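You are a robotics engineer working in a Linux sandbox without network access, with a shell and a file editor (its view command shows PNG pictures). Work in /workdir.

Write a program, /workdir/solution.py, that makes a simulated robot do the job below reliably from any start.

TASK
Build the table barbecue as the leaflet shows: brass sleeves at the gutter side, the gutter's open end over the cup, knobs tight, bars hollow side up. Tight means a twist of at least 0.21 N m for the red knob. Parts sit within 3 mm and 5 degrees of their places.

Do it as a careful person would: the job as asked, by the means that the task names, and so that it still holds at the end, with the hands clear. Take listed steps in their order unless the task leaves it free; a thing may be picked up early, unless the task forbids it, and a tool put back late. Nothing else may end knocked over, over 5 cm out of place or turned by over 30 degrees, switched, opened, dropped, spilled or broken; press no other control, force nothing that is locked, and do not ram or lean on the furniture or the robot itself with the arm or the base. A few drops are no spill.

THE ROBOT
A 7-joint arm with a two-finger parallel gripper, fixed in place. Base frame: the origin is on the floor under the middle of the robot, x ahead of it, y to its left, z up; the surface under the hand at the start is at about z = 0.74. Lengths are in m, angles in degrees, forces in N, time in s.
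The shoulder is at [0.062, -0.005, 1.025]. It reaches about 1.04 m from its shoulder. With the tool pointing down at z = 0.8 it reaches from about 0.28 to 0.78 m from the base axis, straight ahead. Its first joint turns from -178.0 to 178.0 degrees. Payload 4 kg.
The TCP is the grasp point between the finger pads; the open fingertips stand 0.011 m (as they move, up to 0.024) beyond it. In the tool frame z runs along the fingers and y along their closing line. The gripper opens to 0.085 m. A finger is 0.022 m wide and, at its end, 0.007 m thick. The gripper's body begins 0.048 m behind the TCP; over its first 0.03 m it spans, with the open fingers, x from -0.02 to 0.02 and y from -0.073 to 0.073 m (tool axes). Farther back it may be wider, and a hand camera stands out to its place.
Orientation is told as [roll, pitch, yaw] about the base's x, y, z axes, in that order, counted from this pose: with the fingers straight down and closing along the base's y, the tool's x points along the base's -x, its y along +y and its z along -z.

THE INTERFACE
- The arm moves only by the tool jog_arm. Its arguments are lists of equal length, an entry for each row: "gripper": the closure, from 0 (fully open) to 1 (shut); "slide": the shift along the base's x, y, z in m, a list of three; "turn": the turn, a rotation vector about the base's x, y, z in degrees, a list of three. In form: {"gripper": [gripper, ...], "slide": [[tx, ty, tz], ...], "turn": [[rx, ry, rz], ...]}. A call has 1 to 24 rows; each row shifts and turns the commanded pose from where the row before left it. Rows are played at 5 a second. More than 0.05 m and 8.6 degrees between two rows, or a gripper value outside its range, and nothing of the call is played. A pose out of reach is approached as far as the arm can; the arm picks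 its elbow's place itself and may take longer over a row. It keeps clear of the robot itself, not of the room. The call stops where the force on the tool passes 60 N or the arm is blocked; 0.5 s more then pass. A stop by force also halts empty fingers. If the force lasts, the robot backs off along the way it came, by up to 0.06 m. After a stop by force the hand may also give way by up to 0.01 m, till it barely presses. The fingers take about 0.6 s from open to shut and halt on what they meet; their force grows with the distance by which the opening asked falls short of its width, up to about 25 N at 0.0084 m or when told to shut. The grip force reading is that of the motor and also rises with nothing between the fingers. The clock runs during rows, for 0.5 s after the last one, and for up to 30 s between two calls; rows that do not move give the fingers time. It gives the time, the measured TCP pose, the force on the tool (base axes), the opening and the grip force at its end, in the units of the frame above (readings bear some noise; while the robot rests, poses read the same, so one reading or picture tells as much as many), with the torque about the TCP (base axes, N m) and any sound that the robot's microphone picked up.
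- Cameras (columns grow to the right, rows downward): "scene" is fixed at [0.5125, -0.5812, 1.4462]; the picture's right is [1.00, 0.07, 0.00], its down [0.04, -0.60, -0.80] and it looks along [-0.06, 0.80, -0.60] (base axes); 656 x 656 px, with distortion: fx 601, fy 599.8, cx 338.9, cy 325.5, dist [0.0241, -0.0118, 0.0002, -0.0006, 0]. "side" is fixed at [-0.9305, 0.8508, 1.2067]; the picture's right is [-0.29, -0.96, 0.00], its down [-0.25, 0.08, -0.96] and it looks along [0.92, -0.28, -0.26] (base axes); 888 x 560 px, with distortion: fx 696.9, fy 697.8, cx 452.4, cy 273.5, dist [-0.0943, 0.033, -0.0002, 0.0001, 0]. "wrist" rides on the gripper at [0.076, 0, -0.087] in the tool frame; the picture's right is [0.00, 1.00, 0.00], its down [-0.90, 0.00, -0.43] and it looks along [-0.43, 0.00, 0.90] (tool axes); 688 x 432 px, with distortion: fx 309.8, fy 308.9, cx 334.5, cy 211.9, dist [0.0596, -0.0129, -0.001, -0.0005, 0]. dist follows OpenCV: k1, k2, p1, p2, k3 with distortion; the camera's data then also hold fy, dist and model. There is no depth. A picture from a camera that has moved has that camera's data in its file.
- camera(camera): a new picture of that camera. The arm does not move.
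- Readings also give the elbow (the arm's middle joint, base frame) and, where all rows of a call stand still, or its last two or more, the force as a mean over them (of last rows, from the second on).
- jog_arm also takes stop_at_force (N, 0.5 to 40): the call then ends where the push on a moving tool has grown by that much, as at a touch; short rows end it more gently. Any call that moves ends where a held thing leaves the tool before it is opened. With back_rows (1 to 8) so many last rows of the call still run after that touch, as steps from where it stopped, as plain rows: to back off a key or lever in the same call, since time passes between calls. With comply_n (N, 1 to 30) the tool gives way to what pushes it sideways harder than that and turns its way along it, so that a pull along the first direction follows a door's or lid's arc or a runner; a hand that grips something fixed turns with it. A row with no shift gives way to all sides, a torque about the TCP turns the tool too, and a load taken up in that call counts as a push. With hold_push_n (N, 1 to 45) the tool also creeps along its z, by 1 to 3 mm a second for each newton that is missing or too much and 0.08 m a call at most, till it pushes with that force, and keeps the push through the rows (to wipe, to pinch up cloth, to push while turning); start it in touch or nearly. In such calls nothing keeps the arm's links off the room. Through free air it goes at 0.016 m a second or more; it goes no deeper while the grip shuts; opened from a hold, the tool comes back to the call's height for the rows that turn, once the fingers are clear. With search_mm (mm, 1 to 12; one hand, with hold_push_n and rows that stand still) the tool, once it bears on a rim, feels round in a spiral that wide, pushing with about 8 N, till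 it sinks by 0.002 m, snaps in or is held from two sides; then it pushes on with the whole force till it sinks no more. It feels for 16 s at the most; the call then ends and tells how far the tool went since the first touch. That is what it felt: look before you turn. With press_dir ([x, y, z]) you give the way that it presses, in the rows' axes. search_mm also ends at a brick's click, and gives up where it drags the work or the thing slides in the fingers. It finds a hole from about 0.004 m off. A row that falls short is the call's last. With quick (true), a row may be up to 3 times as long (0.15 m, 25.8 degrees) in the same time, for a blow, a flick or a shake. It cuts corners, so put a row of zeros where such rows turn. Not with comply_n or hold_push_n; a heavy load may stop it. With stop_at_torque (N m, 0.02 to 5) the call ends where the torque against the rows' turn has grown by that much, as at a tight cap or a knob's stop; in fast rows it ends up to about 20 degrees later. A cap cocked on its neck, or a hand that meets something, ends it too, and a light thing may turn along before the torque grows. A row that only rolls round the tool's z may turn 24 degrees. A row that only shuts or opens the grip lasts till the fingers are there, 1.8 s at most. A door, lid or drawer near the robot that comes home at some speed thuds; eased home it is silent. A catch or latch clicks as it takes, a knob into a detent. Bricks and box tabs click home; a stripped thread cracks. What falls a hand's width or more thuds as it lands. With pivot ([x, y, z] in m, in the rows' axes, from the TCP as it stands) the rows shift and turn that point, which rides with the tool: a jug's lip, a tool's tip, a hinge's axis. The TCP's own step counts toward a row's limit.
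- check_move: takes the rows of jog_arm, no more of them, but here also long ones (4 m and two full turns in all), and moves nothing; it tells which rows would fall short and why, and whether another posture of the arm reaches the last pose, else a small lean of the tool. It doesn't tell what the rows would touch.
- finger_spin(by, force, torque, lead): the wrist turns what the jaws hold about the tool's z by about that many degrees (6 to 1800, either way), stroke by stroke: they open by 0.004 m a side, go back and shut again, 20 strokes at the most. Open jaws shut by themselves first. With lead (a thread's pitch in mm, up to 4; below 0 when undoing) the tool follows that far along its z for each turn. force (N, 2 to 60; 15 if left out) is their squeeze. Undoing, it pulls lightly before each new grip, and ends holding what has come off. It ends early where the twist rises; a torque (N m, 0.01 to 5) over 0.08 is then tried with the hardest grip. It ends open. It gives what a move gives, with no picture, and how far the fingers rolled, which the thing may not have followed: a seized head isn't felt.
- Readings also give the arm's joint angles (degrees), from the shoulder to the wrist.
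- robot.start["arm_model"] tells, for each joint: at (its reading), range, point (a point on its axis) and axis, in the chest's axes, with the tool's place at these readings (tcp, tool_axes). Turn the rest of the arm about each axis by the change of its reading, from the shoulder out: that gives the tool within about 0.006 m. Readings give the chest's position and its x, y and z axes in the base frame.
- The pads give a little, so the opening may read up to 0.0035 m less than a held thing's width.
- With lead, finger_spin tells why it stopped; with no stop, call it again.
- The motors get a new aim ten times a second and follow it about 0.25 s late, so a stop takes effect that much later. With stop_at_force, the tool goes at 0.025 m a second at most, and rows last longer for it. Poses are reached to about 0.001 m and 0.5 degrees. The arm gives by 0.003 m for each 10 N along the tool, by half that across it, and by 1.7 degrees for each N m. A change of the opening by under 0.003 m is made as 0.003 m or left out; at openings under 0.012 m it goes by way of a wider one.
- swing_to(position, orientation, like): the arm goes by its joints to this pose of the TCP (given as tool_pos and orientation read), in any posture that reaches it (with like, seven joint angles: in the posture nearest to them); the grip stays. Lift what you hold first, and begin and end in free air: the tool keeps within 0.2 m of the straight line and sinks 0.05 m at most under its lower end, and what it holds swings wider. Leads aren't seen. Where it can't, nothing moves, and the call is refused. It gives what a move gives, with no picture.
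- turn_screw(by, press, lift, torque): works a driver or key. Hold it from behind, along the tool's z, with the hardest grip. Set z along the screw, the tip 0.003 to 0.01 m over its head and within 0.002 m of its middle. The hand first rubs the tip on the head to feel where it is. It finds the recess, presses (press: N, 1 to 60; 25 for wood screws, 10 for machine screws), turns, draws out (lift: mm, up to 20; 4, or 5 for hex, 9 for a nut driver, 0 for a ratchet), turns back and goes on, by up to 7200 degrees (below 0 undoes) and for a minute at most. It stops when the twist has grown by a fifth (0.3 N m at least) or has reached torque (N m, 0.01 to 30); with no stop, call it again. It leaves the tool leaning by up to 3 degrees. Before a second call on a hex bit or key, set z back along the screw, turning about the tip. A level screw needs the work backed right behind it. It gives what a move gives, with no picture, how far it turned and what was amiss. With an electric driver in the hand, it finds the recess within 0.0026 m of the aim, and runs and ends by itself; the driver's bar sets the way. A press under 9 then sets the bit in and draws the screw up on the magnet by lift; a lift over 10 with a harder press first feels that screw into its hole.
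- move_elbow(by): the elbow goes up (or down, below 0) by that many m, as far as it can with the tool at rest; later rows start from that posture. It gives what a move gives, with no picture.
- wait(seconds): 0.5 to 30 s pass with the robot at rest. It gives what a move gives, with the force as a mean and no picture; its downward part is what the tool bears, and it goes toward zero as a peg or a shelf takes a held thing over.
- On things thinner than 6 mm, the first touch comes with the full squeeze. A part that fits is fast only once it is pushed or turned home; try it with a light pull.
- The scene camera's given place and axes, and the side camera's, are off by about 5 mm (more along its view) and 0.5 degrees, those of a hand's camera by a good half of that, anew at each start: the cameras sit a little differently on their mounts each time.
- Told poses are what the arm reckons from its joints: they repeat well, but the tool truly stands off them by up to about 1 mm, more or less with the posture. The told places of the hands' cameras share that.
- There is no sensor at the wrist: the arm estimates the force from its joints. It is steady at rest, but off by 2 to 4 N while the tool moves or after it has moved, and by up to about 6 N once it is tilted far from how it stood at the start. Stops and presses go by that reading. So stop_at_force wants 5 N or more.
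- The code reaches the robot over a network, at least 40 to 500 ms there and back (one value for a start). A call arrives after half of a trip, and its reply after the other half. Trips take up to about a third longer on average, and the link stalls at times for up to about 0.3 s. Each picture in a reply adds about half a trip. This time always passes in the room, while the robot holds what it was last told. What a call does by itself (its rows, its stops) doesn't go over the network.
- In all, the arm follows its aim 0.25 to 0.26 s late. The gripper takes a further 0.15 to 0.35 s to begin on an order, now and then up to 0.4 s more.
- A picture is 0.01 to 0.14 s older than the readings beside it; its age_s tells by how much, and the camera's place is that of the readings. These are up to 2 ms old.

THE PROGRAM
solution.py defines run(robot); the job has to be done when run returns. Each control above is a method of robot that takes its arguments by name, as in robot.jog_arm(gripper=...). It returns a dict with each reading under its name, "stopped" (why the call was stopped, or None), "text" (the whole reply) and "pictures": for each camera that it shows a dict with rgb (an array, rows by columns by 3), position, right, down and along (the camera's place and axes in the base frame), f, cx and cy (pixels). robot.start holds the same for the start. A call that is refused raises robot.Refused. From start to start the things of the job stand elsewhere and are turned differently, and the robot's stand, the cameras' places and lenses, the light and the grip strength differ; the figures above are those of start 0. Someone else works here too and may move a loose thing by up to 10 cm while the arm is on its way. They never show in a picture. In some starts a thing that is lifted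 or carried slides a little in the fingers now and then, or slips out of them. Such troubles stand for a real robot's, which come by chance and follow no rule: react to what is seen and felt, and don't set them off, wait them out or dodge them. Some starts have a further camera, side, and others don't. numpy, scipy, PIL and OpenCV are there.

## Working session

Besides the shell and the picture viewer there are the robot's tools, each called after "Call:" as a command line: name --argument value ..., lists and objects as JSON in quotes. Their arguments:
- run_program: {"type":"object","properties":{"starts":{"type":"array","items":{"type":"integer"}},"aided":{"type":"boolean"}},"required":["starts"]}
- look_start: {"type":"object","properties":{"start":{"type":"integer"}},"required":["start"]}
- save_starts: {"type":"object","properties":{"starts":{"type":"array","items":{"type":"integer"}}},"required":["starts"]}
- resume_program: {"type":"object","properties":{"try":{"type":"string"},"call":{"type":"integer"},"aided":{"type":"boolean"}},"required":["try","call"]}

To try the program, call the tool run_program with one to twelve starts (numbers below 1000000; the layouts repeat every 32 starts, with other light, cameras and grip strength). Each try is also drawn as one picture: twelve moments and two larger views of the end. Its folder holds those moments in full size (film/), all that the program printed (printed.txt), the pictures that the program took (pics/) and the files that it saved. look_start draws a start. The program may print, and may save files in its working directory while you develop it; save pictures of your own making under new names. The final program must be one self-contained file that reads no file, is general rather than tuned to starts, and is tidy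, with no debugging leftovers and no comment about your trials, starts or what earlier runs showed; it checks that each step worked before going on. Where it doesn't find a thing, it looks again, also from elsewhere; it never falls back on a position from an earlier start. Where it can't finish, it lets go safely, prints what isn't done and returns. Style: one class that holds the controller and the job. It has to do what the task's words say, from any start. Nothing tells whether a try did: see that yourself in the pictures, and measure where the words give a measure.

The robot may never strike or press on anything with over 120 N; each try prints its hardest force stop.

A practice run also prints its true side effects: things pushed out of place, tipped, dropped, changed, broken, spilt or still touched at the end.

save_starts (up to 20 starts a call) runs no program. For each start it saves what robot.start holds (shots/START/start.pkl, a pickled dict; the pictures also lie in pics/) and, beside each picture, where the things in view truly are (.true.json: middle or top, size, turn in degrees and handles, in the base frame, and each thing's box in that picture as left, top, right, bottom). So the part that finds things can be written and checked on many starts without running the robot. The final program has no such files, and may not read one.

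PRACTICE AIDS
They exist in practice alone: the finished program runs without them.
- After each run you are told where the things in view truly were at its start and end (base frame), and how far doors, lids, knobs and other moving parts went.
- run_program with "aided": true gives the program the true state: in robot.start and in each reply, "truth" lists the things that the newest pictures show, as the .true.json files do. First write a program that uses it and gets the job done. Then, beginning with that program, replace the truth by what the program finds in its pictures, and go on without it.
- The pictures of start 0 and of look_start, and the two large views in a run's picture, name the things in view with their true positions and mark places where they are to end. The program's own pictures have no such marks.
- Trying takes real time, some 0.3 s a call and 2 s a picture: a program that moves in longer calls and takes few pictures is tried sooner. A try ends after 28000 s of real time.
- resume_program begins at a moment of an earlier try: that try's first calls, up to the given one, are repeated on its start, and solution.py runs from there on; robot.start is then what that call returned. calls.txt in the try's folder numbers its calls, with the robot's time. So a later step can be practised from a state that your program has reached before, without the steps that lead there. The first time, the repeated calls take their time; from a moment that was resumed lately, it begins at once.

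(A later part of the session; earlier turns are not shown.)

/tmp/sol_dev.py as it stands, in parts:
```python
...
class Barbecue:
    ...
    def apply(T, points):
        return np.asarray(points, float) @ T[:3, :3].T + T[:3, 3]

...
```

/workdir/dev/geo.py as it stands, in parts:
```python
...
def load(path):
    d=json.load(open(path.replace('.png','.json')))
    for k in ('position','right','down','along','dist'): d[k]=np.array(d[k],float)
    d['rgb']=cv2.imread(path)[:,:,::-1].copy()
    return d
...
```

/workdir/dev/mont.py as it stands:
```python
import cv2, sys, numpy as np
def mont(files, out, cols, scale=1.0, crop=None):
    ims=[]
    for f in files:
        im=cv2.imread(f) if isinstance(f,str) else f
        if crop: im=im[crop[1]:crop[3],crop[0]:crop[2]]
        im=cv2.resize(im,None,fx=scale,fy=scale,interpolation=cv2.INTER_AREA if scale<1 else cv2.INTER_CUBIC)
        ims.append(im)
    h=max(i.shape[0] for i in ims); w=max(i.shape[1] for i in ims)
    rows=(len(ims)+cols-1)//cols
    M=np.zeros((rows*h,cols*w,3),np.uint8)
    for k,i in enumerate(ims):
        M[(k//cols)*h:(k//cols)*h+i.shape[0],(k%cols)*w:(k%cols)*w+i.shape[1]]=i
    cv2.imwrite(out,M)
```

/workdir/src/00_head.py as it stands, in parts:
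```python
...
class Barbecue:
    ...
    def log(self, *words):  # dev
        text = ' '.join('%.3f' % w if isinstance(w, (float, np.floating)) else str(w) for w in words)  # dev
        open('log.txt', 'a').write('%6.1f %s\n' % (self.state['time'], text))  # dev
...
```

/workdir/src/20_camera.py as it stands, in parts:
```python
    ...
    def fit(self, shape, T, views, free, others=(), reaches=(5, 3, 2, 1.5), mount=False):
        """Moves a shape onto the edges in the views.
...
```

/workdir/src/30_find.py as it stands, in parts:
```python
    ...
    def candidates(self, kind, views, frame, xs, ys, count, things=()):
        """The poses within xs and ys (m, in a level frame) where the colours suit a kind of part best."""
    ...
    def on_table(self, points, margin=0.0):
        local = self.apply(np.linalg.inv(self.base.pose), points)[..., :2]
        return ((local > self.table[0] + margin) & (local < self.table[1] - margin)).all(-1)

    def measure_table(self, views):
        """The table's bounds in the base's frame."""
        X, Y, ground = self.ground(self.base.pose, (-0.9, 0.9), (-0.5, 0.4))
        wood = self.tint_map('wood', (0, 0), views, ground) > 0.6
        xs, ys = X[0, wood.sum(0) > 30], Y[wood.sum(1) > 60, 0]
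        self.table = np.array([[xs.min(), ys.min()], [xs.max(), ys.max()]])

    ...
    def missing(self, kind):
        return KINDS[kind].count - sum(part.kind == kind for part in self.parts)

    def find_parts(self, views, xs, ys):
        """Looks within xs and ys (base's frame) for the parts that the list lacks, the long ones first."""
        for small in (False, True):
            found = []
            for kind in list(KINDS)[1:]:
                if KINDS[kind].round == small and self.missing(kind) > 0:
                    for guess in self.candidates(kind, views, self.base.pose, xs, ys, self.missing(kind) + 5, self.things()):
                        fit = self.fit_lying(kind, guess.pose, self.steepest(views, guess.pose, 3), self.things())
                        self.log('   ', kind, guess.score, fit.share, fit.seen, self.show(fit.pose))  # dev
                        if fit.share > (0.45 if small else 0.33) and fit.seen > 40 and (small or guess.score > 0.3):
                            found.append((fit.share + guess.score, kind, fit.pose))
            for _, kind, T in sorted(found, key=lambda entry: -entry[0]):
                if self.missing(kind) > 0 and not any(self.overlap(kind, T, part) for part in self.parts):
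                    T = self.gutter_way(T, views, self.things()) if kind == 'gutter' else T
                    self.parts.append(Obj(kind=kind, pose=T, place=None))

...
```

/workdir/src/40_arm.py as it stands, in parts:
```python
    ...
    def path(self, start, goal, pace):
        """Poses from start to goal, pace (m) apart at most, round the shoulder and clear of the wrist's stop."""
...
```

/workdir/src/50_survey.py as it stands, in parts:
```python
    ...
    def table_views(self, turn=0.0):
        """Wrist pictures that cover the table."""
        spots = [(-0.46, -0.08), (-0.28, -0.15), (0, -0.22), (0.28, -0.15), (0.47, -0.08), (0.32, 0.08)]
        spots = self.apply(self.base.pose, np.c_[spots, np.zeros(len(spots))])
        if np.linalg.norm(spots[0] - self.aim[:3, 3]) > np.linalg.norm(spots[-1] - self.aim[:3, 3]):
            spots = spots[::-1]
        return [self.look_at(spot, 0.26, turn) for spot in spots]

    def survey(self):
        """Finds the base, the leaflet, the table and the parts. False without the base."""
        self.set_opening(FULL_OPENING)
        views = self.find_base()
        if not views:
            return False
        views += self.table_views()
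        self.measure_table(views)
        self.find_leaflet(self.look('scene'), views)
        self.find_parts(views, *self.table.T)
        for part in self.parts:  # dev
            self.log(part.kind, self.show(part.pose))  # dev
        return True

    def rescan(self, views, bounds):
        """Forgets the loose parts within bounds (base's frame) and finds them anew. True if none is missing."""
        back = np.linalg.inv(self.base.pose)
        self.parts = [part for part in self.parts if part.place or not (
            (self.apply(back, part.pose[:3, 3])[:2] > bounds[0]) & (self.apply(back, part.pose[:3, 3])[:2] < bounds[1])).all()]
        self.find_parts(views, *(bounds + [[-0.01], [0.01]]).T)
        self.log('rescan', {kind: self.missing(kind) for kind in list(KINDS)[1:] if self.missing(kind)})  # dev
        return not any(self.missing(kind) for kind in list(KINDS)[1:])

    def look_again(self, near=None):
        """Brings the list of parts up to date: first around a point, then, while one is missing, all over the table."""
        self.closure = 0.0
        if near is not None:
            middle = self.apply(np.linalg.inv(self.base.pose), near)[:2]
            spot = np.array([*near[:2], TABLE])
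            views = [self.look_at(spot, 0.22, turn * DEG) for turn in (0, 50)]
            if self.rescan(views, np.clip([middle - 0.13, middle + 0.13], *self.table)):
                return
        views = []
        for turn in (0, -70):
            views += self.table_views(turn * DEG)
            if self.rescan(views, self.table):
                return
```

```bash
cd /workdir && grep -A1 -h twist runs/016_start6/log.txt runs/016_start4/log.txt | grep -v '^--' | cut -c1-150 | head -50; grep -B3 -A3 -n 'left the tool' runs/016_start4/calls.txt | cut -c1-400 | head -20; grep -A8 '^ 411' runs/016_start4/log.txt | cut -c1-200 | head -30
```

```text
 727.4     twist [0.08, 0.23, 0.11] 26.000 17.100
 730.1     stroke 75 w 27.9 [1.2 0.0 -1.4 | 0.20 0.20 53.20] [-0.9, 2.0, 1.3] [-0.05, 0.27, 0.15] None
 742.0     twist [0.09, 0.3, 0.1] 26.000 30.100
 744.7     stroke 75 w 26.9 [0.4 -0.8 -1.6 | 0.20 0.40 51.90] [-2.9, -1.6, 2.0] [0.08, 0.06, 0.62] None
 756.0     twist [0.02, 0.16, 0.3] 27.500 33.500
 758.9     stroke 75 w 27.3 [0.9 -0.7 -0.4 | -0.30 0.10 66.30] [0.9, -1.2, 1.0] [-0.06, 0.02, -0.02] None
 768.8     twist [0.24, 0.02, 0.48] 27.500 33.800
 771.5     stroke 75 w 26.9 [1.5 0.4 -1.5 | 0.20 0.00 65.70] [-2.7, -0.5, 1.7] [0.17, 0.05, 0.12] None
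1025.5     twist [0.07, 0.09, 0.19] 27.500 21.400
1028.1     stroke 75 w 27.3 [1.7 -0.5 0.9 | 0.00 -0.10 27.30] [3.2, -2.0, 1.9] [0.2, -0.08, 0.08] None
1040.0     twist [0.1, 0.15, 0.3] 27.300 33.300
1042.7     stroke 75 w 27.9 [-0.3 -1.6 -0.3 | -0.10 -0.10 27.40] [3.5, -2.6, 1.7] [0.3, 0.14, 0.24] None
1051.7     twist [0.19, 0.09, 0.07] 27.500 27.100
1054.4     stroke 75 w 26.9 [0.7 -0.6 0.3 | 0.00 -0.10 44.40] [4.9, -2.2, 0.6] [0.02, 0.15, 0.41] None
1065.4     twist [0.25, 0.13, -0.01] 27.500 33.800
1068.1     stroke 75 w 26.9 [0.9 -0.8 0.7 | 0.00 -0.30 44.50] [0.6, -0.4, 0.8] [-0.26, -0.01, 0.43] None
1317.7     twist [-0.05, 0.2, 0.13] 27.500 26.200
1320.5     stroke 75 w 26.9 [0.2 -1.5 0.8 | 0.10 -0.10 78.90] [2.7, -2.0, 0.2] [0.24, 0.24, 0.35] None
1330.7     twist [0.1, 0.0, 0.15] 27.500 26.700
1333.4     stroke 75 w 26.5 [0.2 0.3 0.3 | 0.00 0.00 76.90] [-0.8, -0.9, 0.7] [0.22, 0.22, 0.02] None
1344.0     twist [0.0, 0.11, 0.08] 27.500 27.700
1346.7     stroke 75 w 26.9 [-0.2 -0.4 0.7 | 0.10 -0.10 66.80] [1.8, -2.4, 0.2] [0.21, 0.16, 0.42] None
1357.5     twist [0.14, 0.33, 0.25] 27.500 34.100
1360.2     stroke 75 w 26.0 [-0.1 -0.6 -0.5 | 0.10 -0.20 67.30] [2.1, 0.5, 0.2] [0.14, -0.01, 0.73] None
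1371.0     twist [0.26, 0.02, 0.19] 27.500 33.500
1373.7     stroke 75 w 26.9 [-0.8 -1.7 -1.4 | 0.20 0.20 62.50] [-0.8, -3.0, 1.3] [0.09, 0.04, 0.54] None
1674.3     twist [0.21, 0.14, 0.35] 27.500 21.500
1677.0     stroke 75 w 27.3 [0.2 -0.1 -1.5 | 0.20 0.00 25.50] [1.2, -1.8, 1.6] [0.24, 0.48, 0.01] None
 738.6     twist [-0.11, -0.06, 0.27] 27.500 18.400
 741.9     stroke 75 w 26.9 [-0.0 -0.0 -1.0 | -0.10 0.10 42.39] [-2.6, 0.5, -0.7] [0.02, -0.16, 0.34] None
 752.6     twist [-0.16, 0.19, 0.16] 27.500 24.900
 755.3     stroke 75 w 26.4 [0.3 0.7 -1.0 | 0.30 0.10 40.93] [-0.2, 2.3, 0.6] [0.0, 0.2, 0.03] None
 765.9     twist [-0.28, 0.22, -0.02] 25.900 29.200
 768.5     stroke 75 w 28.0 [-0.4 -0.8 -1.1 | 0.00 0.00 59.80] [1.8, -0.5, -0.2] [-0.23, -0.05, 0.43] None
 778.0     twist [-0.09, -0.18, 0.53] 25.900 29.600
 781.4     stroke 75 w 28.0 [-0.4 -0.2 -1.3 | 0.40 -0.30 56.83] [0.9, 1.0, 0.2] [0.05, -0.01, 0.51] None
1028.2     twist [-0.27, -0.23, 0.43] 27.500 20.200
1030.9     stroke 75 w 26.9 [-0.5 -0.4 -0.9 | -0.00 0.30 20.80] [-1.8, -0.5, -0.5] [-0.19, 0.02, -0.03] None
1267.8     twist [0.1, 0.03, 0.1] 27.500 18.000
1270.9     stroke 75 w 27.2 [0.1 -0.6 -0.5 | -0.30 -0.10 70.40] [2.8, 2.7, 0.3] [-0.31, 0.21, 0.2] None
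1278.7     twist [-0.2, -0.12, 0.3] 27.500 26.900
1281.3     stroke 75 w 25.9 [0.3 0.8 -0.5 | 0.10 0.10 72.20] [1.3, 2.6, 0.2] [-0.17, -0.27, 0.58] None
1291.4     twist [-0.36, 0.19, 0.07] 27.500 30.900
1294.0     stroke 75 w 26.4 [-0.0 -0.8 -0.4 | -0.10 -0.10 66.70] [0.0, -2.2, 0.3] [0.15, -0.02, 0.54] None
1303.7     twist [-0.15, -0.07, 0.33] 27.500 31.900
1306.4     stroke 75 w 25.9 [0.0 -0.2 -0.6 | 0.10 0.30 63.60] [1.1, -0.8, -0.3] [0.05, -0.18, 0.62] None
1544.0     twist [-0.05, 0.1, 0.31] 27.500 20.300
1546.7     stroke 75 w 26.9 [-0.3 -0.5 -0.3 | 0.50 0.30 36.70] [-0.7, -0.5, 0.7] [-0.11, 0.04, -0.02] None
 411.2   base 0.756 823 [0.1 1.0 1.0 | -0.00 0.01 0.03]
 411.2   placed 0.869 449 [-0.5 -0.8 -0.3 | -0.90 -0.23 0.07] 55.099
 411.2 DONE 8 True 16681
 411.2 STEP rail [-0.0 -80.0 72.0 | 0.00 0.00 -0.00] pitch 15 roll 0 cost 0.419 from [496.5 -77.4 -0.0 | 0.00 -0.00 92.14]
 419.0   recheck 0.885 386 [-0.4 -0.9 0.0 | 0.00 0.00 0.04] 72.178
 421.1   recheck 0.856 246 [-0.0 -0.3 0.0 | 0.00 0.00 -0.06] 34.456
 427.0   down -0.323 [-0.1 -0.6 0.3 | 0.11 0.20 -0.04] [0.6, 0.6, 0.3]
 428.3   shut 17.900 32.100 [-0.2, 1.0, 1.2]
 429.5   lifted None 17.900 [0.3, 0.7, -3.0] [-0.05, 0.06, 0.12]
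 429.5   held 0.750 198 [0.4 -0.6 0.1 | 0.02 -0.58 -0.08] px 2.007 18.273
 432.1   carried stopped in row 6: the held thing left the tool; the commanded pose is now the measured one 6.400
 432.1 FAILED 6.400 stopped in row 6: the held thing left the tool; the commanded pose is now the measured one
```

```bash
cd /workdir && for d in runs/016_*; do echo $d $(stat -c %y $d/pics/000_scene.png | cut -c12-19) $(stat -c %y $d/state0.pkl | cut -c12-19) $(stat -c %y $d/state15.pkl | cut -c12-19) $(ls $d/pics/*.png | wc -l) $(wc -l < $d/calls.txt); done; head -c 1500 runs/016_start4/calls.txt; grep -n ' 42[89]\.\| 43[0-3]\.' runs/016_start4/calls.txt | cut -c1-300; cat runs/016_start4/printed.txt | tail -20 | cut -c1-300; df -h /workdir | tail -1
```

```text
runs/016_start27 00:00:00 04:49:51 05:17:10 181 1071
runs/016_start4 00:00:00 04:48:57 05:15:26 176 1027
runs/016_start6 00:00:00 04:48:58 05:17:15 259 1288
runs/016_start8 00:00:00 04:48:55 05:15:53 166 1083
1 1.2 s jog_arm
2 7.2 s jog_arm
3 7.4 s camera
4 10.2 s jog_arm
5 10.3 s camera
6 13.0 s jog_arm
7 13.2 s camera
8 15.9 s jog_arm
9 16.1 s camera
10 19.0 s jog_arm
11 19.1 s camera
12 27.8 s jog_arm
13 28.0 s camera
14 29.7 s jog_arm
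15 29.9 s camera
16 31.5 s jog_arm
17 31.6 s camera
18 34.0 s jog_arm
19 34.1 s camera
20 37.2 s jog_arm
21 37.4 s camera
22 39.0 s jog_arm
23 39.1 s camera
24 40.7 s camera
25 62.0 s jog_arm
26 64.5 s jog_arm
27 64.6 s camera
28 66.3 s jog_arm
29 66.4 s camera
30 68.1 s jog_arm
31 69.0 s jog_arm
32 71.2 s jog_arm
33 72.5 s jog_arm
34 73.7 s jog_arm
35 73.9 s camera
36 80.4 s jog_arm
37 81.5 s jog_arm
38 81.6 s camera
39 83.0 s jog_arm
40 84.0 s jog_arm
41 85.0 s jog_arm
42 85.9 s jog_arm
43 86.0 s camera
44 87.2 s jog_arm
45 88.0 s jog_arm
46 88.9 s jog_arm
47 89.7 s jog_arm
48 91.2 s jog_arm
49 93.3 s jog_arm
50 94.5 s jog_arm
51 95.6 s jog_arm
52 95.8 s camera
53 101.7 s jog_arm
54 101.8 s camera
55 103.6 s jog_arm
56 103.7 s camera
57 104.7 s jog_arm
58 105.5 s jog_arm
59 106.4 s jog_arm
60 107.2 s jog_arm
61 109.5 s jog_arm
62 110.8 s jog_arm
63 112.2 s jog_arm
64 112.3 s camera
65 118.7 s jog_arm
66 120.1 s jog_arm
67 120.3 s camera
68 121.7 s jog_arm
69 122.5 s jog_arm
70 123.4 s jog_arm
71 124.3 s jog_arm
72 124.5 s camera
73 125.7 s jog_arm
74 126.6 s jog_arm
75 127.4 s jog_arm
76 128.3 s jog_arm
77 129.7 s jog_arm
78 131.8 s jog_arm
79 133.1 s jog_arm
80 134.6 s jog_arm
81 134.8 s camera
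82 140.3 s jog_arm
83 140.4 s camera
84 142.0 s j296:296 428.3 s jog_arm
297:297 429.5 s jog_arm
298:298 429.7 s camera
299:299 432.1 s jog_arm
300:300 432.2 s camera
301:301 432.5 s camera
302:302 432.7 s camera
/dev/vda        252G  2.1G   80G   3% /
```

```bash
cd /workdir && grep -A14 '^ 432' runs/016_start4/log.txt | cut -c1-160 | tail -16; python -c "
import json
for n in (298,300):
    j=json.load(open('runs/016_start4/pics/%d_wrist.json'%n)); print(j['position'])
"; python -c "
import sys; sys.path.insert(0,'dev')
from mont import mont
mont(['runs/016_start4/pics/298_wrist.png','runs/016_start4/pics/300_wrist.png'],'/tmp/m.png',2,0.7)"; grep -l 'left the tool' runs/*/log.txt
```

```text
 432.1   carried stopped in row 6: the held thing left the tool; the commanded pose is now the measured one 6.400
 432.1 FAILED 6.400 stopped in row 6: the held thing left the tool; the commanded pose is now the measured one
 443.2     rail 0.831 0.879 1018 [472.4 -65.9 0.0 | 0.00 -0.00 88.19]
 443.2     rail 0.272 0.304 820 [475.0 -185.8 -0.0 | -0.00 -0.00 91.23]
 443.2     rail 0.214 0.213 702 [469.4 72.3 0.0 | -0.00 -0.00 93.10]
 443.2     rail 0.194 0.183 1020 [459.3 -66.4 0.0 | -0.00 0.00 96.47]
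 443.2     rail 0.178 0.130 771 [492.4 45.3 0.0 | 0.00 -0.00 81.05]
 443.2     rail 0.161 0.169 752 [456.0 -202.9 -0.0 | -0.00 0.00 80.69]
 443.2 rescan {}
 443.2 STEP rail [-0.0 -80.0 72.0 | 0.00 0.00 -0.00] pitch 10 roll 0 cost 0.278 from [472.4 -65.9 0.0 | 0.00 -0.00 88.19]
 448.0   recheck 0.867 366 [-0.4 0.0 0.0 | 0.00 0.00 0.07] 69.732
 450.4   recheck 0.822 242 [0.0 -0.1 0.0 | 0.00 0.00 -0.05] 29.045
 456.3   down -1.085 [-0.1 0.1 1.1 | 0.21 0.10 -0.04] [0.4, -0.1, 1.1]
 457.6   shut 17.900 31.900 [1.3, -0.2, 0.8]
 458.8   lifted None 17.900 [0.5, 0.2, -3.5] [0.0, 0.15, -0.05]
 458.8   held 0.777 173 [0.4 -0.6 0.5 | 0.08 -0.13 -0.04] px 1.777 19.989
runs/016_start4/log.txt
runs/016_start6/log.txtTraceback (most recent call last):
  File "<string>", line 4, in <module>
    j=json.load(open('runs/016_start4/pics/%d_wrist.json'%n)); print(j['position'])
                ~~~~^^^^^^^^^^^^^^^^^^^^^^^^^^^^^^^^^^^^^^^^
FileNotFoundError: [Errno 2] No such file or directory: 'runs/016_start4/pics/298_wrist.json'
[ WARN:0@0.008] global loadsave.cpp:275 findDecoder imread_('runs/016_start4/pics/298_wrist.png'): can't open/read file: check file path/integrity
Traceback (most recent call last):
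  File "<string>", line 4, in <module>
    mont(['runs/016_start4/pics/298_wrist.png','runs/016_start4/pics/300_wrist.png'],'/tmp/m.png',2,0.7)
    ~~~~^^^^^^^^^^^^^^^^^^^^^^^^^^^^^^^^^^^^^^^^^^^^^^^^^^^^^^^^^^^^^^^^^^^^^^^^^^^^^^^^^^^^^^^^^^^^^^^^
  File "/workdir/dev/mont.py", line 7, in mont
    im=cv2.resize(im,None,fx=scale,fy=scale,interpolation=cv2.INTER_AREA if scale<1 else cv2.INTER_CUBIC)
cv2.error: OpenCV(4.12.0) /io/opencv/modules/imgproc/src/resize.cpp:4208: error: (-215:Assertion failed) !ssize.empty() in function 'resize'
```

View /tmp/m.png

```text
The path /tmp/m.png does not exist. Please provide a valid path.
```

```bash
cd /workdir && ls runs/016_start4/pics | grep -E '^(29|30)[0-9]_' | tr '\n' ' '; python -c "
import json,glob
for f in sorted(glob.glob('runs/016_start4/pics/29[5-9]_wrist.json')+glob.glob('runs/016_start4/pics/30[0-3]_wrist.json')):
    j=json.load(open(f)); print(f,j['position'])
"
```

```text
291_wrist.json 291_wrist.png 293_wrist.json 293_wrist.png 296_wrist.json 296_wrist.png 304_wrist.json 304_wrist.png 307_wrist.json 307_wrist.png runs/016_start4/pics/296_wrist.json [0.7493, 0.1175, 0.8882]
```

```bash
cd /workdir && python - <<'E'
import glob,re,collections
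R=collections.defaultdict(list)
for f in glob.glob('runs/016_*/log.txt'):
    kind=None;n=0
    for l in open(f):
        w=l.split()
        if len(w)<2: continue
        if w[1]=='STEP': kind=w[2]; n=0
        if w[1] in('recheck','placed','held') and kind in('bar','rail','brick','gutter'):
            if w[1]=='recheck': n+=1
            R[kind,w[1],n if w[1]=='recheck' else 0].append(round(float(w[-1])))
for k in sorted(R): print(k,sorted(R[k]) if len(R[k])<30 else sorted(R[k])[::3])
E
```

```text
('bar', 'held', 0) [0, 0, 0, 0, 0, 0, 0, 0, 0, 0, 0, 0, 0, 0, 0, 0, 0, 0, 0, 0, 0, 0, 0, 0, 0, 0, 0, 9]
('bar', 'placed', 0) [4, 6, 7, 7, 8, 8, 8, 8, 10, 10, 11, 11, 11, 12, 12, 13, 14, 15, 15, 15, 15]
('bar', 'recheck', 1) [-6, 8, 10, 11, 11, 12, 13, 13, 13, 13, 14, 14, 15, 16, 16, 16, 16, 17, 17, 17, 17, 18, 18, 19, 20, 20]
('bar', 'recheck', 2) [0, 0, 0, 0, 0, 0, 0, 0, 0, 1, 1, 1, 3, 3, 3, 3, 3, 3, 4, 4, 4, 4, 5, 9, 9]
('brick', 'held', 0) [0, 0, 0, 0, 0, 0, 0, 0, 0, 0, 0, 0, 0, 0, 0, 0, 0, 0, 0, 0, 0, 0, 12, 12]
('brick', 'placed', 0) [6, 19, 19, 24, 25, 25, 25, 26]
('brick', 'recheck', 1) [3, 4, 6, 6, 6, 12, 19, 20]
('brick', 'recheck', 2) [-3, -1, 2, 6, 7, 8, 11, 11]
('gutter', 'held', 0) [0, 0, 0, 0, 0, 0, 0, 0, 0, 0, 0, 0]
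('gutter', 'placed', 0) [16, 19, 19, 20]
('gutter', 'recheck', 1) [12, 15, 17, 17, 22]
('gutter', 'recheck', 2) [0, 0, 0, 0, 0]
('rail', 'held', 0) [3, 6, 9, 18, 20, 21, 21, 22, 23, 24, 24, 25, 26, 29, 30, 32, 33, 33, 34, 35, 35, 41, 43, 44, 45, 46, 49, 51]
('rail', 'placed', 0) [27, 29, 35, 54, 55, 56, 63, 67]
('rail', 'recheck', 1) [27, 39, 44, 47, 57, 69, 70, 72, 75, 81]
('rail', 'recheck', 2) [5, 21, 25, 26, 28, 29, 34, 36, 36, 38]
```

```bash
cd /workdir && ls runs/016_start27/film runs/ | tr '\n' ' '; ls runs/016_start27/pics | grep -v 'wrist' | head; cat runs/016_start27/printed.txt | head; python -c "
import json
j=json.load(open('shots/27/pics/000_scene.true.json')); print(json.dumps(j)[:1500])"; ls dev
```

```text
runs/: 003_start5 004_start0 005_start0 006_start0 007_start0 008_start0 009_start13 009_start2 009_start27 009_start9 010_start1 011_start1 012_start1 013_start1 014_start1 015_start1 016_start27 016_start4 016_start6 016_start8  runs/016_start27/film: 00_0s.png 01_70s.png 02_139s.png 03_200s.png 04_305s.png 05_482s.png 06_741s.png 07_971s.png 08_1199s.png 09_1406s.png 10_1732s.png 11_2060s.png 000_scene.json
000_scene.png
000_side.json
000_side.png
059_scene.json
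059_scene.png
{"time_s": 0.0, "things": [{"name": "firebrick", "centre": [0.612, 0.06, 0.751], "size": [0.2, 0.055, 0.022], "yaw": 44.0, "tilt": 0, "foot_top_z": [0.74, 0.762], "box": [333, 323, 453, 404]}, {"name": "firebrick", "centre": [0.666, 0.006, 0.751], "size": [0.2, 0.055, 0.022], "yaw": 47.0, "tilt": 0, "foot_top_z": [0.74, 0.762], "box": [364, 350, 484, 440]}, {"name": "fat cup", "centre": [0.806, 0.174, 0.757], "size": [0.035, 0.035, 0.034], "yaw": 141.0, "tilt": 0, "foot_top_z": [0.74, 0.774], "box": [505, 311, 530, 339]}, {"name": "fat gutter", "centre": [0.411, 0.204, 0.75], "size": [0.25, 0.026, 0.02], "yaw": -47.0, "tilt": 0, "foot_top_z": [0.74, 0.76], "box": [251, 244, 336, 335]}, {"name": "notched rail", "centre": [0.753, -0.015, 0.748], "size": [0.3, 0.018, 0.016], "yaw": 45.0, "tilt": 0, "foot_top_z": [0.74, 0.756], "box": [399, 363, 556, 467]}, {"name": "short brass sleeve", "centre": [0.344, 0.205, 0.751], "size": [0.021, 0.021, 0.022], "yaw": -126.0, "tilt": 0, "foot_top_z": [0.74, 0.762], "box": [248, 274, 261, 292]}, {"name": "short brass sleeve", "centre": [0.319, 0.165, 0.751], "size": [0.021, 0.021, 0.022], "yaw": -137.0, "tilt": 0, "foot_top_z": [0.74, 0.762], "box": [228, 288, 242, 306]}, {"name": "notched rail", "centre": [0.895, -0.098, 0.748], "size": [0.3, 0.018, 0.016], "yaw": -87.0, "tilt": 0, "foot_top_z": [0.74, 0.756], "box": [562, 387, 603, 578]}, {"name": "long black sleeve", "centre": [0.366, 0.12, 0.756], "size": [0.021, 0.021, 0.032], "yaw": 99
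arm0.py
build.py
c1.py
c2.py
c3.py
c4.py
cond.py
g1.py
g2.py
g3.py
geo.py
h1.py
h2.py
k1.py
k2.py
k3.py
k4.py
k5.py
k6.py
k7.py
k8.py
k9.py
leaf.py
mk.py
mont.py
p1.py
p2.py
pfit.py
reach.py
resume.py
t1.py
t2.py
t3.py
t4.py
t5.py
t6.py
tab.py
vis.py
x1.py
x2.py
x3.py
x4.py
x5.py
x6.py
x7.py
x8.py
```

```bash
cd /workdir && grep -h -B2 -A2 felt runs/01*/log.txt | cut -c1-330; grep -h ' held ' runs/016_*/log.txt | awk '{print $(NF-1)=="px"?$NF:$(NF-1)}' | sort -n | awk '{a[NR]=$1} END{print NR, a[int(NR*.25)],a[int(NR*.5)],a[int(NR*.75)],a[int(NR*.9)]}'
```

```text
 514.9   set 2.840 [-0.3 -0.4 10.8 | -0.00 -0.00 0.11] [-0.8, -1.6, 6.1] None
 514.9   held 0.592 141 [-0.9 -0.2 -2.5 | -0.00 -0.36 -0.00] px 1.052 
 521.5   felt e the first touch: [-0.0001, -0.0007, -0.0025] | chest position: [-0.0, -0.0, 1.0248] | chest axes: [[1.0, 0.0, 0.0], [0.0, 1.0, 0.0], [0.0, 0.0, 1.0]] | stopped in row 2: it sank and bears again, or is held from two sides; the commanded pose is now the measured one
 522.3   set 0.138 [-1.2 0.7 8.1 | 0.19 0.40 -0.16] [-0.8, 1.0, 4.0] None
 528.1   first stroke 160.000 [-0.8 -0.7 7.3 | 0.30 0.70 20.49] [-2.8, -0.6, 3.8] None
--
 510.9   set 3.463 [0.7 -0.4 11.5 | -0.30 -0.30 -0.01] [0.1, -1.4, 7.1] None
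 510.9   held 0.563 142 [0.4 0.0 -0.7 | -0.19 -0.48 -0.00] px 1.349 
 518.9   felt e first touch: [0.0017, -0.0025, -0.0039] | chest position: [-0.0001, 0.0001, 1.0247] | chest axes: [[1.0, 0.0, 0.0], [0.0, 1.0, 0.0], [0.0, 0.0, 1.0]] | stopped in row 2: it sank and bears again, or is held from two sides; the commanded pose is now the measured one
 519.8   set -0.544 [-1.9 0.5 7.5 | -1.09 -0.50 -0.25] [0.4, 0.5, 3.4] None
 526.4   first stroke 180.000 [-0.7 -1.3 7.0 | -0.88 -0.30 18.99] [-3.6, 0.4, 2.7] None
264 0.820 1.201 1.586 1.916
```

```bash
cd /workdir && python - <<'E'
import glob,re
# per step: z of held fits (after lift, after carry, last) and the set gap
for f in sorted(glob.glob('runs/016_*/log.txt')):
    out={}
    kind=None
    for l in open(f):
        w=l.split()
        if len(w)<2: continue
        nums=re.findall(r'-?\d+\.?\d*',l[7:])
        if w[1]=='STEP': kind=w[2]; cur=[]; 
        if w[1]=='held': cur.append('%.1f'%float(nums[4])+('*' if float(w[w.index('px')+1])>2.5 else ''))
        if w[1]=='set' and cur: out.setdefault(kind,[]).append(','.join(cur)+'>%.1f'%float(w[2])); cur=[]
    print(f)
    for k,v in out.items(): print('  ',k,' | '.join(v))
E
```

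```text
runs/016_start27/log.txt
   brick -1.0*,1.1,1.0>-0.9 | -0.6*,0.4,0.3>-1.2
   cup 0.0,-0.3,-0.1>0.2
   gutter -0.9,-0.7,-0.8>1.7
   brass 0.1,-0.8,-0.5>0.1 | -0.3,0.3,0.6>-0.3
   black -0.5,-0.6,-0.4>0.8 | 0.3,-1.0,-1.0>-0.1
   rail 0.4,0.8,0.8>-0.9 | 0.7,0.9*,1.0*>2.0 | 0.3,0.5,0.6>-1.6
   knob -0.1,-2.1,-2.7>-1.2 | -1.4,-0.3,0.8>-1.3 | -0.8,-0.6,-2.0>-0.1 | -0.1,-0.7,-0.6>-1.5
   bar -0.0,0.2,0.2>0.9 | 0.4,1.0,0.9>0.3 | -0.0,0.5,0.2>0.1 | 0.3,0.8,0.8>-0.0 | 0.0,0.5,0.6>-0.6 | -0.3,0.6,0.4>0.3
runs/016_start4/log.txt
   brick -0.9*,0.4,0.1>-0.2 | -0.9*,0.3,0.3>-1.4
   cup 0.6,0.5,0.6>0.1
   gutter -0.6,-4.8*,-0.1>0.8
   brass -0.3,-0.2,-0.7>0.4 | -0.5,-0.3,-0.0>0.2
   black -0.8,-0.4*,-0.1>0.8 | -0.5,-0.5,-0.5>0.5
   rail 0.1,0.2,0.2>-0.5 | 0.5,0.6,0.5>0.3
   knob -0.9,-1.8,-2.5>2.8 | -2.5>0.1 | 0.0,-0.7,-0.3>1.3 | -0.3,-0.6,-0.9>0.1 | -0.1,-1.2,-1.4>-0.8
   bar -0.0,0.3,0.4>0.2 | -0.0,0.0,0.1>0.8 | 0.1,0.3,0.4>0.2 | -0.3,-0.0,-0.0>0.7 | -0.2,-0.2,-0.1>0.5 | -0.3,0.2,0.1>0.8
runs/016_start6/log.txt
   brick -0.7,-0.6,-0.9>0.9 | -0.5,-3.9*,-2.5*>-0.9
   cup 0.1,0.4,0.3>0.0
   gutter 0.3,0.0,0.4>0.8
   brass -0.4,0.2,0.0>-0.3 | 0.1,0.2,-0.8>0.1
   black -0.4,-0.6,-0.4>0.9 | -0.5,-0.5,-0.1>0.6
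   rail -0.1,-0.0,-0.0>0.8 | 0.2,0.2,0.2>0.6
   knob -0.1,-0.8,-0.6>3.5 | -0.7>-0.5 | 0.1,-0.3,0.5>1.3 | -0.0,0.2,-0.4>-0.4 | -0.4,0.9,0.7>-0.4
   bar 0.4,0.7,0.8>1.2 | 0.7,0.5,0.6>-0.3 | 0.9,-2.8*,-0.1>1.0 | 0.8,-0.9,-0.9>2.0 | -0.9,-1.1>2.2 | -0.9,-1.0>2.1 | 0.6,0.6,0.8>11.0 | 11.8*,0.2>4.3 | 18.5*,0.3>11.3 | 1.1,1.9*,28.7*>31.6 | -12.7*,-0.4>18.3 | -1.0,-1.2>19.3
runs/016_start8/log.txt
   brick -0.1,0.4,1.4>-0.8 | -0.4,-5.6*,0.3>-0.8
   cup 0.2,0.5,0.5>-0.3
   gutter -0.3,-0.4,-0.8>1.7
   brass -0.3,-1.3,-1.5>0.5 | -0.5,-0.1,0.7>-0.1
   black -2.1,-0.8,0.1>0.9 | -0.9,0.3,-0.4>-0.3
   rail 0.3,0.5,0.4>1.0 | -0.3,-1.9,-1.9>1.1
   knob 0.1,-0.8,0.4>-0.7 | -2.4,-3.0,-2.7>-0.6 | 0.2,-0.3,-0.2>-0.8 | 0.8,1.0,-0.0>-1.7
   bar 0.2,0.5,0.5>-0.4 | 0.2,-0.1,0.1>-0.2 | 0.3,0.5,0.6>0.1 | -0.2,-0.2,-0.2>0.3 | 0.2,0.5,0.6>-0.2 | -0.3,0.7,0.6>-0.6
```

```bash
cd /workdir && grep -n 'knob' runs/016_start6/log.txt | grep -v ridge | cut -c1-120 | head -40; python - <<'E'
import json,numpy as np,pickle
j=json.load(open('shots/6/pics/000_scene.true.json'))
s=pickle.load(open('runs/016_start6/state0.pkl','rb'))
B=np.linalg.inv(s['base'].pose); print(s['table'])
for t in j['things']:
    print(t['name'],((B@np.r_[t['centre'],1])[:3]*1000).round(), end='; ') if 'knob' in t['name'] else None
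print([t['name'] for t in j['things']][-6:], j.keys(), j['things'][-1])
E
```

```text
36:  40.9     knob 0.590 0.508 394 [6.0 -265.6 0.0 | 0.00 -0.00 0.00]
37:  40.9     knob 0.577 0.566 417 [123.4 -264.8 -0.0 | -0.00 -0.00 0.00]
38:  40.9     knob 0.569 0.665 300 [325.2 -21.6 0.0 | -0.00 -0.00 0.00]
39:  40.9     knob 0.535 0.410 450 [-124.4 -174.3 0.0 | -0.00 -0.00 -0.00]
70:  40.9 knob [325.2 -21.6 0.0 | -0.00 -0.00 0.00]
72:  40.9 knob [123.4 -264.8 -0.0 | -0.00 -0.00 0.00]
73:  40.9 knob [6.0 -265.6 0.0 | 0.00 -0.00 0.00]
250: 474.1 STEP knob [-135.0 80.0 98.0 | 0.00 0.00 -160.80] pitch 10 roll 0 cost 0.000 from [325.2 -21.6 0.0 | -0.00 -0.
299: 781.9 STEP knob [135.0 80.0 98.0 | 0.00 0.00 175.77] pitch 10 roll 0 cost 0.098 from [6.0 -265.6 0.0 | 0.00 -0.00 0
345:1079.1 STEP knob [-135.0 -80.0 88.0 | 0.00 0.00 -155.08] pitch 10 roll 0 cost 0.112 from [123.4 -264.8 -0.0 | -0.00 
394:1384.8 NO PLAN knob 0
406:1407.9     knob 0.479 0.419 448 [-126.1 -175.7 0.0 | 0.00 0.00 0.00]
407:1407.9 rescan {'knob': 1}
419:1434.5     knob 0.524 0.531 452 [-124.2 -173.9 0.0 | 0.00 0.00 0.00]
421:1434.5 STEP knob [135.0 -80.0 88.0 | 0.00 0.00 174.36] pitch 10 roll 0 cost 0.002 from [-124.2 -173.9 0.0 | 0.00 0.0
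[[-0.6    -0.3225]
 [ 0.5975  0.3375]]
['grill bar', 'grill bar', 'grill bar', 'grill bar', 'grill bar', 'grill bar'] dict_keys(['time_s', 'things']) {'name': 'grill bar', 'centre': [-0.088, 0.746, 0.751], 'size': [0.024, 0.23, 0.022], 'yaw': -50.0, 'tilt': 0, 'foot_top_z': [0.74, 0.762], 'box': [89, 448, 202, 561]}
```

```bash
cd /workdir && cp -r src src_v16 && python - <<'E'
import re
def sub(f,a,b,n=1):
    s=open(f).read(); assert s.count(a)>=1,(f,a); 
    if n==1: assert s.count(a)==1,(f,a,s.count(a))
    open(f,'w').write(s.replace(a,b))
F='src/30_find.py'
sub(F,'''        local = self.apply(np.linalg.inv(self.base.pose), points)[..., :2]
        return ((local > self.table[0] + margin) & (local < self.table[1] - margin)).all(-1)''',
'''        local = self.apply(np.linalg.inv(self.table.pose), points)[..., :2]
        return ((local > self.table.bounds[0] + margin) & (local < self.table.bounds[1] - margin)).all(-1)''')
sub(F,'''        """The table's bounds in the base's frame."""''','''        """The table's bounds, in a frame that lies where the base now stands."""''')
sub(F,'''        self.table = np.array([[xs.min(), ys.min()], [xs.max(), ys.max()]])''',
'''        self.table = Obj(pose=self.base.pose, bounds=np.array([[xs.min(), ys.min()], [xs.max(), ys.max()]]))''')
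sub(F,'''within xs and ys (base's frame) for''','''within xs and ys (table's frame) for''')
sub(F,'''self.candidates(kind, views, self.base.pose, xs, ys,''','''self.candidates(kind, views, self.table.pose, xs, ys,''')
sub(F,'''                        if fit.share > (0.45 if small else 0.33) and fit.seen > 40 and (small or guess.score > 0.3):
''','''                        if fit.seen > 40 and (fit.share > 0.33 and guess.score > 0.3 and (kind == 'knob' or not small)
                                              or fit.share > 0.45 and small):
''')
F='src/50_survey.py'
sub(F,'''        spots = self.apply(self.base.pose, np.c_[spots''','''        spots = self.apply((self.table or self.base).pose, np.c_[spots''')
sub(F,'''        self.find_parts(views, *self.table.T)
''','''        if not self.rescan(views, self.table.bounds):
            self.look_again(turns=(-70, 0))
''')
sub(F,'''bounds (base's frame) and finds them anew. True if none is missing."""
        back = np.linalg.inv(self.base.pose)''','''bounds (table's frame) and finds them anew. True if none is missing."""
        back = np.linalg.inv(self.table.pose)''')
sub(F,'''    def look_again(self, near=None):''','''    def look_again(self, near=None, turns=(0, -70)):''')
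sub(F,'''self.apply(np.linalg.inv(self.base.pose), near)[:2]''','''self.apply(np.linalg.inv(self.table.pose), near)[:2]''')
sub(F,'''middle + 0.13], *self.table)):''','''middle + 0.13], *self.table.bounds)):''')
sub(F,'''        for turn in (0, -70):
''','''        for turn in turns:
''')
sub(F,'''            if self.rescan(views, self.table):''','''            if self.rescan(views, self.table.bounds):''')
E
grep -n "self.table" src/*.py | cut -c1-170; cat dev/c3.py | head -40
```

```text
src/00_head.py:74:        self.base = self.leaflet = self.table = None
src/30_find.py:71:        if self.table is not None:
src/30_find.py:89:        local = self.apply(np.linalg.inv(self.table.pose), points)[..., :2]
src/30_find.py:90:        return ((local > self.table.bounds[0] + margin) & (local < self.table.bounds[1] - margin)).all(-1)
src/30_find.py:97:        self.table = Obj(pose=self.base.pose, bounds=np.array([[xs.min(), ys.min()], [xs.max(), ys.max()]]))
src/30_find.py:137:                    for guess in self.candidates(kind, views, self.table.pose, xs, ys, self.missing(kind) + 5, self.things()):
src/50_survey.py:48:        spots = self.apply((self.table or self.base).pose, np.c_[spots, np.zeros(len(spots))])
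src/50_survey.py:59:        views += self.table_views()
src/50_survey.py:62:        if not self.rescan(views, self.table.bounds):
src/50_survey.py:70:        back = np.linalg.inv(self.table.pose)
src/50_survey.py:81:            middle = self.apply(np.linalg.inv(self.table.pose), near)[:2]
src/50_survey.py:84:            if self.rescan(views, np.clip([middle - 0.13, middle + 0.13], *self.table.bounds)):
src/50_survey.py:88:            views += self.table_views(turn * DEG)
src/50_survey.py:89:            if self.rescan(views, self.table.bounds):
from c1 import *
import time
bases=pickle.load(open('/workdir/v/bases.pkl','rb'))
for s in (2,9,13,27):
    b=bare(); t0=time.time()
    V=[wv(b,f) for f in sorted(glob.glob('/workdir/runs/009_start%d/pics/*wrist.png'%s))[1:]]
    sc=wv(b,sorted(glob.glob('/workdir/runs/009_start%d/pics/*scene.png'%s))[0])
    C=b.candidates('base',V[6:],bases[s]@b.pose([0,0,0.74-bases[s][2,3]]),(-.05,.05),(-.05,.05),1)
    T=C[0].pose; T=b.pose([*T[:2,3],0.74],b.yaw_of(T))
    f=b.fit(b.shapes['base'],T,V[6:]+[V[2],V[5]],[.01,.01,.001,.001,.001,.03],reaches=(8,6,5,4,3,2,2,1.5),mount=True)
    b.base=S.Obj(kind='base',pose=f.pose)
    b.measure_table(V); b.find_leaflet(sc,V); print(s,b.table.ravel(),time.time()-t0)
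    L=[]; b.log=lambda *w: L.append(w)
    b.find_parts(V,*b.table.T); tr=truth(s)
    print([w for w in L if 'way' in w[0]],[round(b.yaw_of(P)/DEG) for k,P in tr if k=='gutter'],[round(b.yaw_of(p.pose)/DEG) for p in b.parts if p.kind=='gutter'])
    for k in list(S.KINDS)[1:]:
        print('  ',k,' '.join('%.2f/%.2f/%d'%w[2:5] for w in L if w[1]==k),'|',[round(min([np.linalg.norm(P[:2,3]-p.pose[:2,3]) for kk,P in tr if kk==k]+[1])*1000,1) for p in b.parts if p.kind==k])
    print(time.time()-t0)
```

```bash
cd /workdir && grep -h '   base ' runs/016_*/log.txt | awk '{print $3}' | sort -n | awk '{a[NR]=$1} END{print NR, a[1],a[2],a[3],a[int(NR*.05)],a[int(NR*.25)],a[int(NR*.5)]}'; grep -h '   base ' runs/016_*/log.txt | awk '{print $4}' | sort -n | awk '{a[NR]=$1} END{print NR, a[1],a[2],a[3],a[int(NR*.05)],a[int(NR*.25)],a[int(NR*.5)]}'; grep -h '  recheck ' runs/016_*/log.txt | awk '{print $3}' | sort -n | head -12 | tr '\n' ' '; grep -h '  knob ' runs/016_*/log.txt | grep ridge | awk '{print $3}' | sort -n | head -8 | tr '\n' ' '; sed -n 1,30p dev/c1.py
```

```text
249 0.429 0.441 0.453 0.506 0.632 0.705
249 69 72 184 280 381 474
0.003 0.324 0.506 0.527 0.539 0.539 0.541 0.556 0.583 0.594 0.594 0.600 0.456 0.479 0.483 0.515 0.515 0.517 0.527 0.534 from vis import *
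b=bare()
NAMES={'firebrick':'brick','fat cup':'cup','fat gutter':'gutter','notched rail':'rail','short brass sleeve':'brass sleeve','long black sleeve':'black sleeve','grill bar':'bar'}
def truth(s):
    d={}
    for f in glob.glob('/workdir/shots/%d/pics/*.true.json'%(s%32)):
        for t in json.load(open(f))['things']:
            if t['name'] in NAMES: d[(t['name'],round(t['centre'][0],3),round(t['centre'][1],3))]=t
    return [(NAMES[t['name']],b.pose([t['centre'][0],t['centre'][1],0.74],(t['yaw']+(90 if t['name']=='grill bar' else 0))*DEG)) for t in d.values()]
if __name__=='__main__':
    P=np.full((2,700,700,3),255,np.uint8)
    col={'brick':(90,130,220),'cup':(255,0,255),'gutter':(0,128,255),'rail':(255,150,0),'brass sleeve':(0,200,200),'black sleeve':(0,160,0),'bar':(0,0,0)}
    fs=[(s,'/workdir/shots/%d/pics/000_wrist.png'%s) for s in range(32)]+[(s,f) for s in (2,9,13,27) for f in sorted(glob.glob('/workdir/runs/009_start%d/pics/*wrist.png'%s))[1:7]]
    for s,f in fs:
        v=wv(b,f); lg=np.log(v.rgb+8)
        a,c=lg[...,0]-lg[...,1],lg[...,1]-lg[...,2]
        w=(a>0.1)&(a<0.45)&(c>0.35)&(c<1.0)&(v.rgb[...,0]>90)
        if w.sum()<500: print(s,'no wood'); continue
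        wood=np.median(lg[w],0); 
        if 'shots' in f: print(s,np.round(np.exp(wood)-8),round(wood[0]-wood[1],2),round(wood[1]-wood[2],2),np.percentile(a[w],[5,95]).round(2),np.percentile(c[w],[5,95]).round(2),w.mean().round(2))
        for k,T in truth(s):
            sh=b.shapes[k]; r=np.random.rand(25,3); p=(sh.low+(sh.high-sh.low)*r)*[.7,.7,1]; p[:,2]=sh.high[2]
            p=b.apply(T,p); uv=b.project(v,p); ok=b.in_frame(v,uv)&(uv[:,1]<250)
            if not ok.any(): continue
            q=b.sample(lg,uv[ok][None])[0]-wood
            for x in q:
                cv2.circle(P[0],(int(250+(x[0]-x[1])*400),int(350-(x[1]-x[2])*350)),1,col[k],-1)
                cv2.circle(P[1],(int(550+x[1]*200),int(350-(x[1]-x[2])*350)),1,col[k],-1)
    for i in range(-10,11):
        cv2.line(P[0],(250+i*40,345),(250+i*40,355),(0,0,255));cv2.line(P[0],(245,350+i*35),(255,350+i*35),(0,0,255)); cv2.line(P[1],(550+i*100,345),(550+i*100,355),(0,0,255))
```

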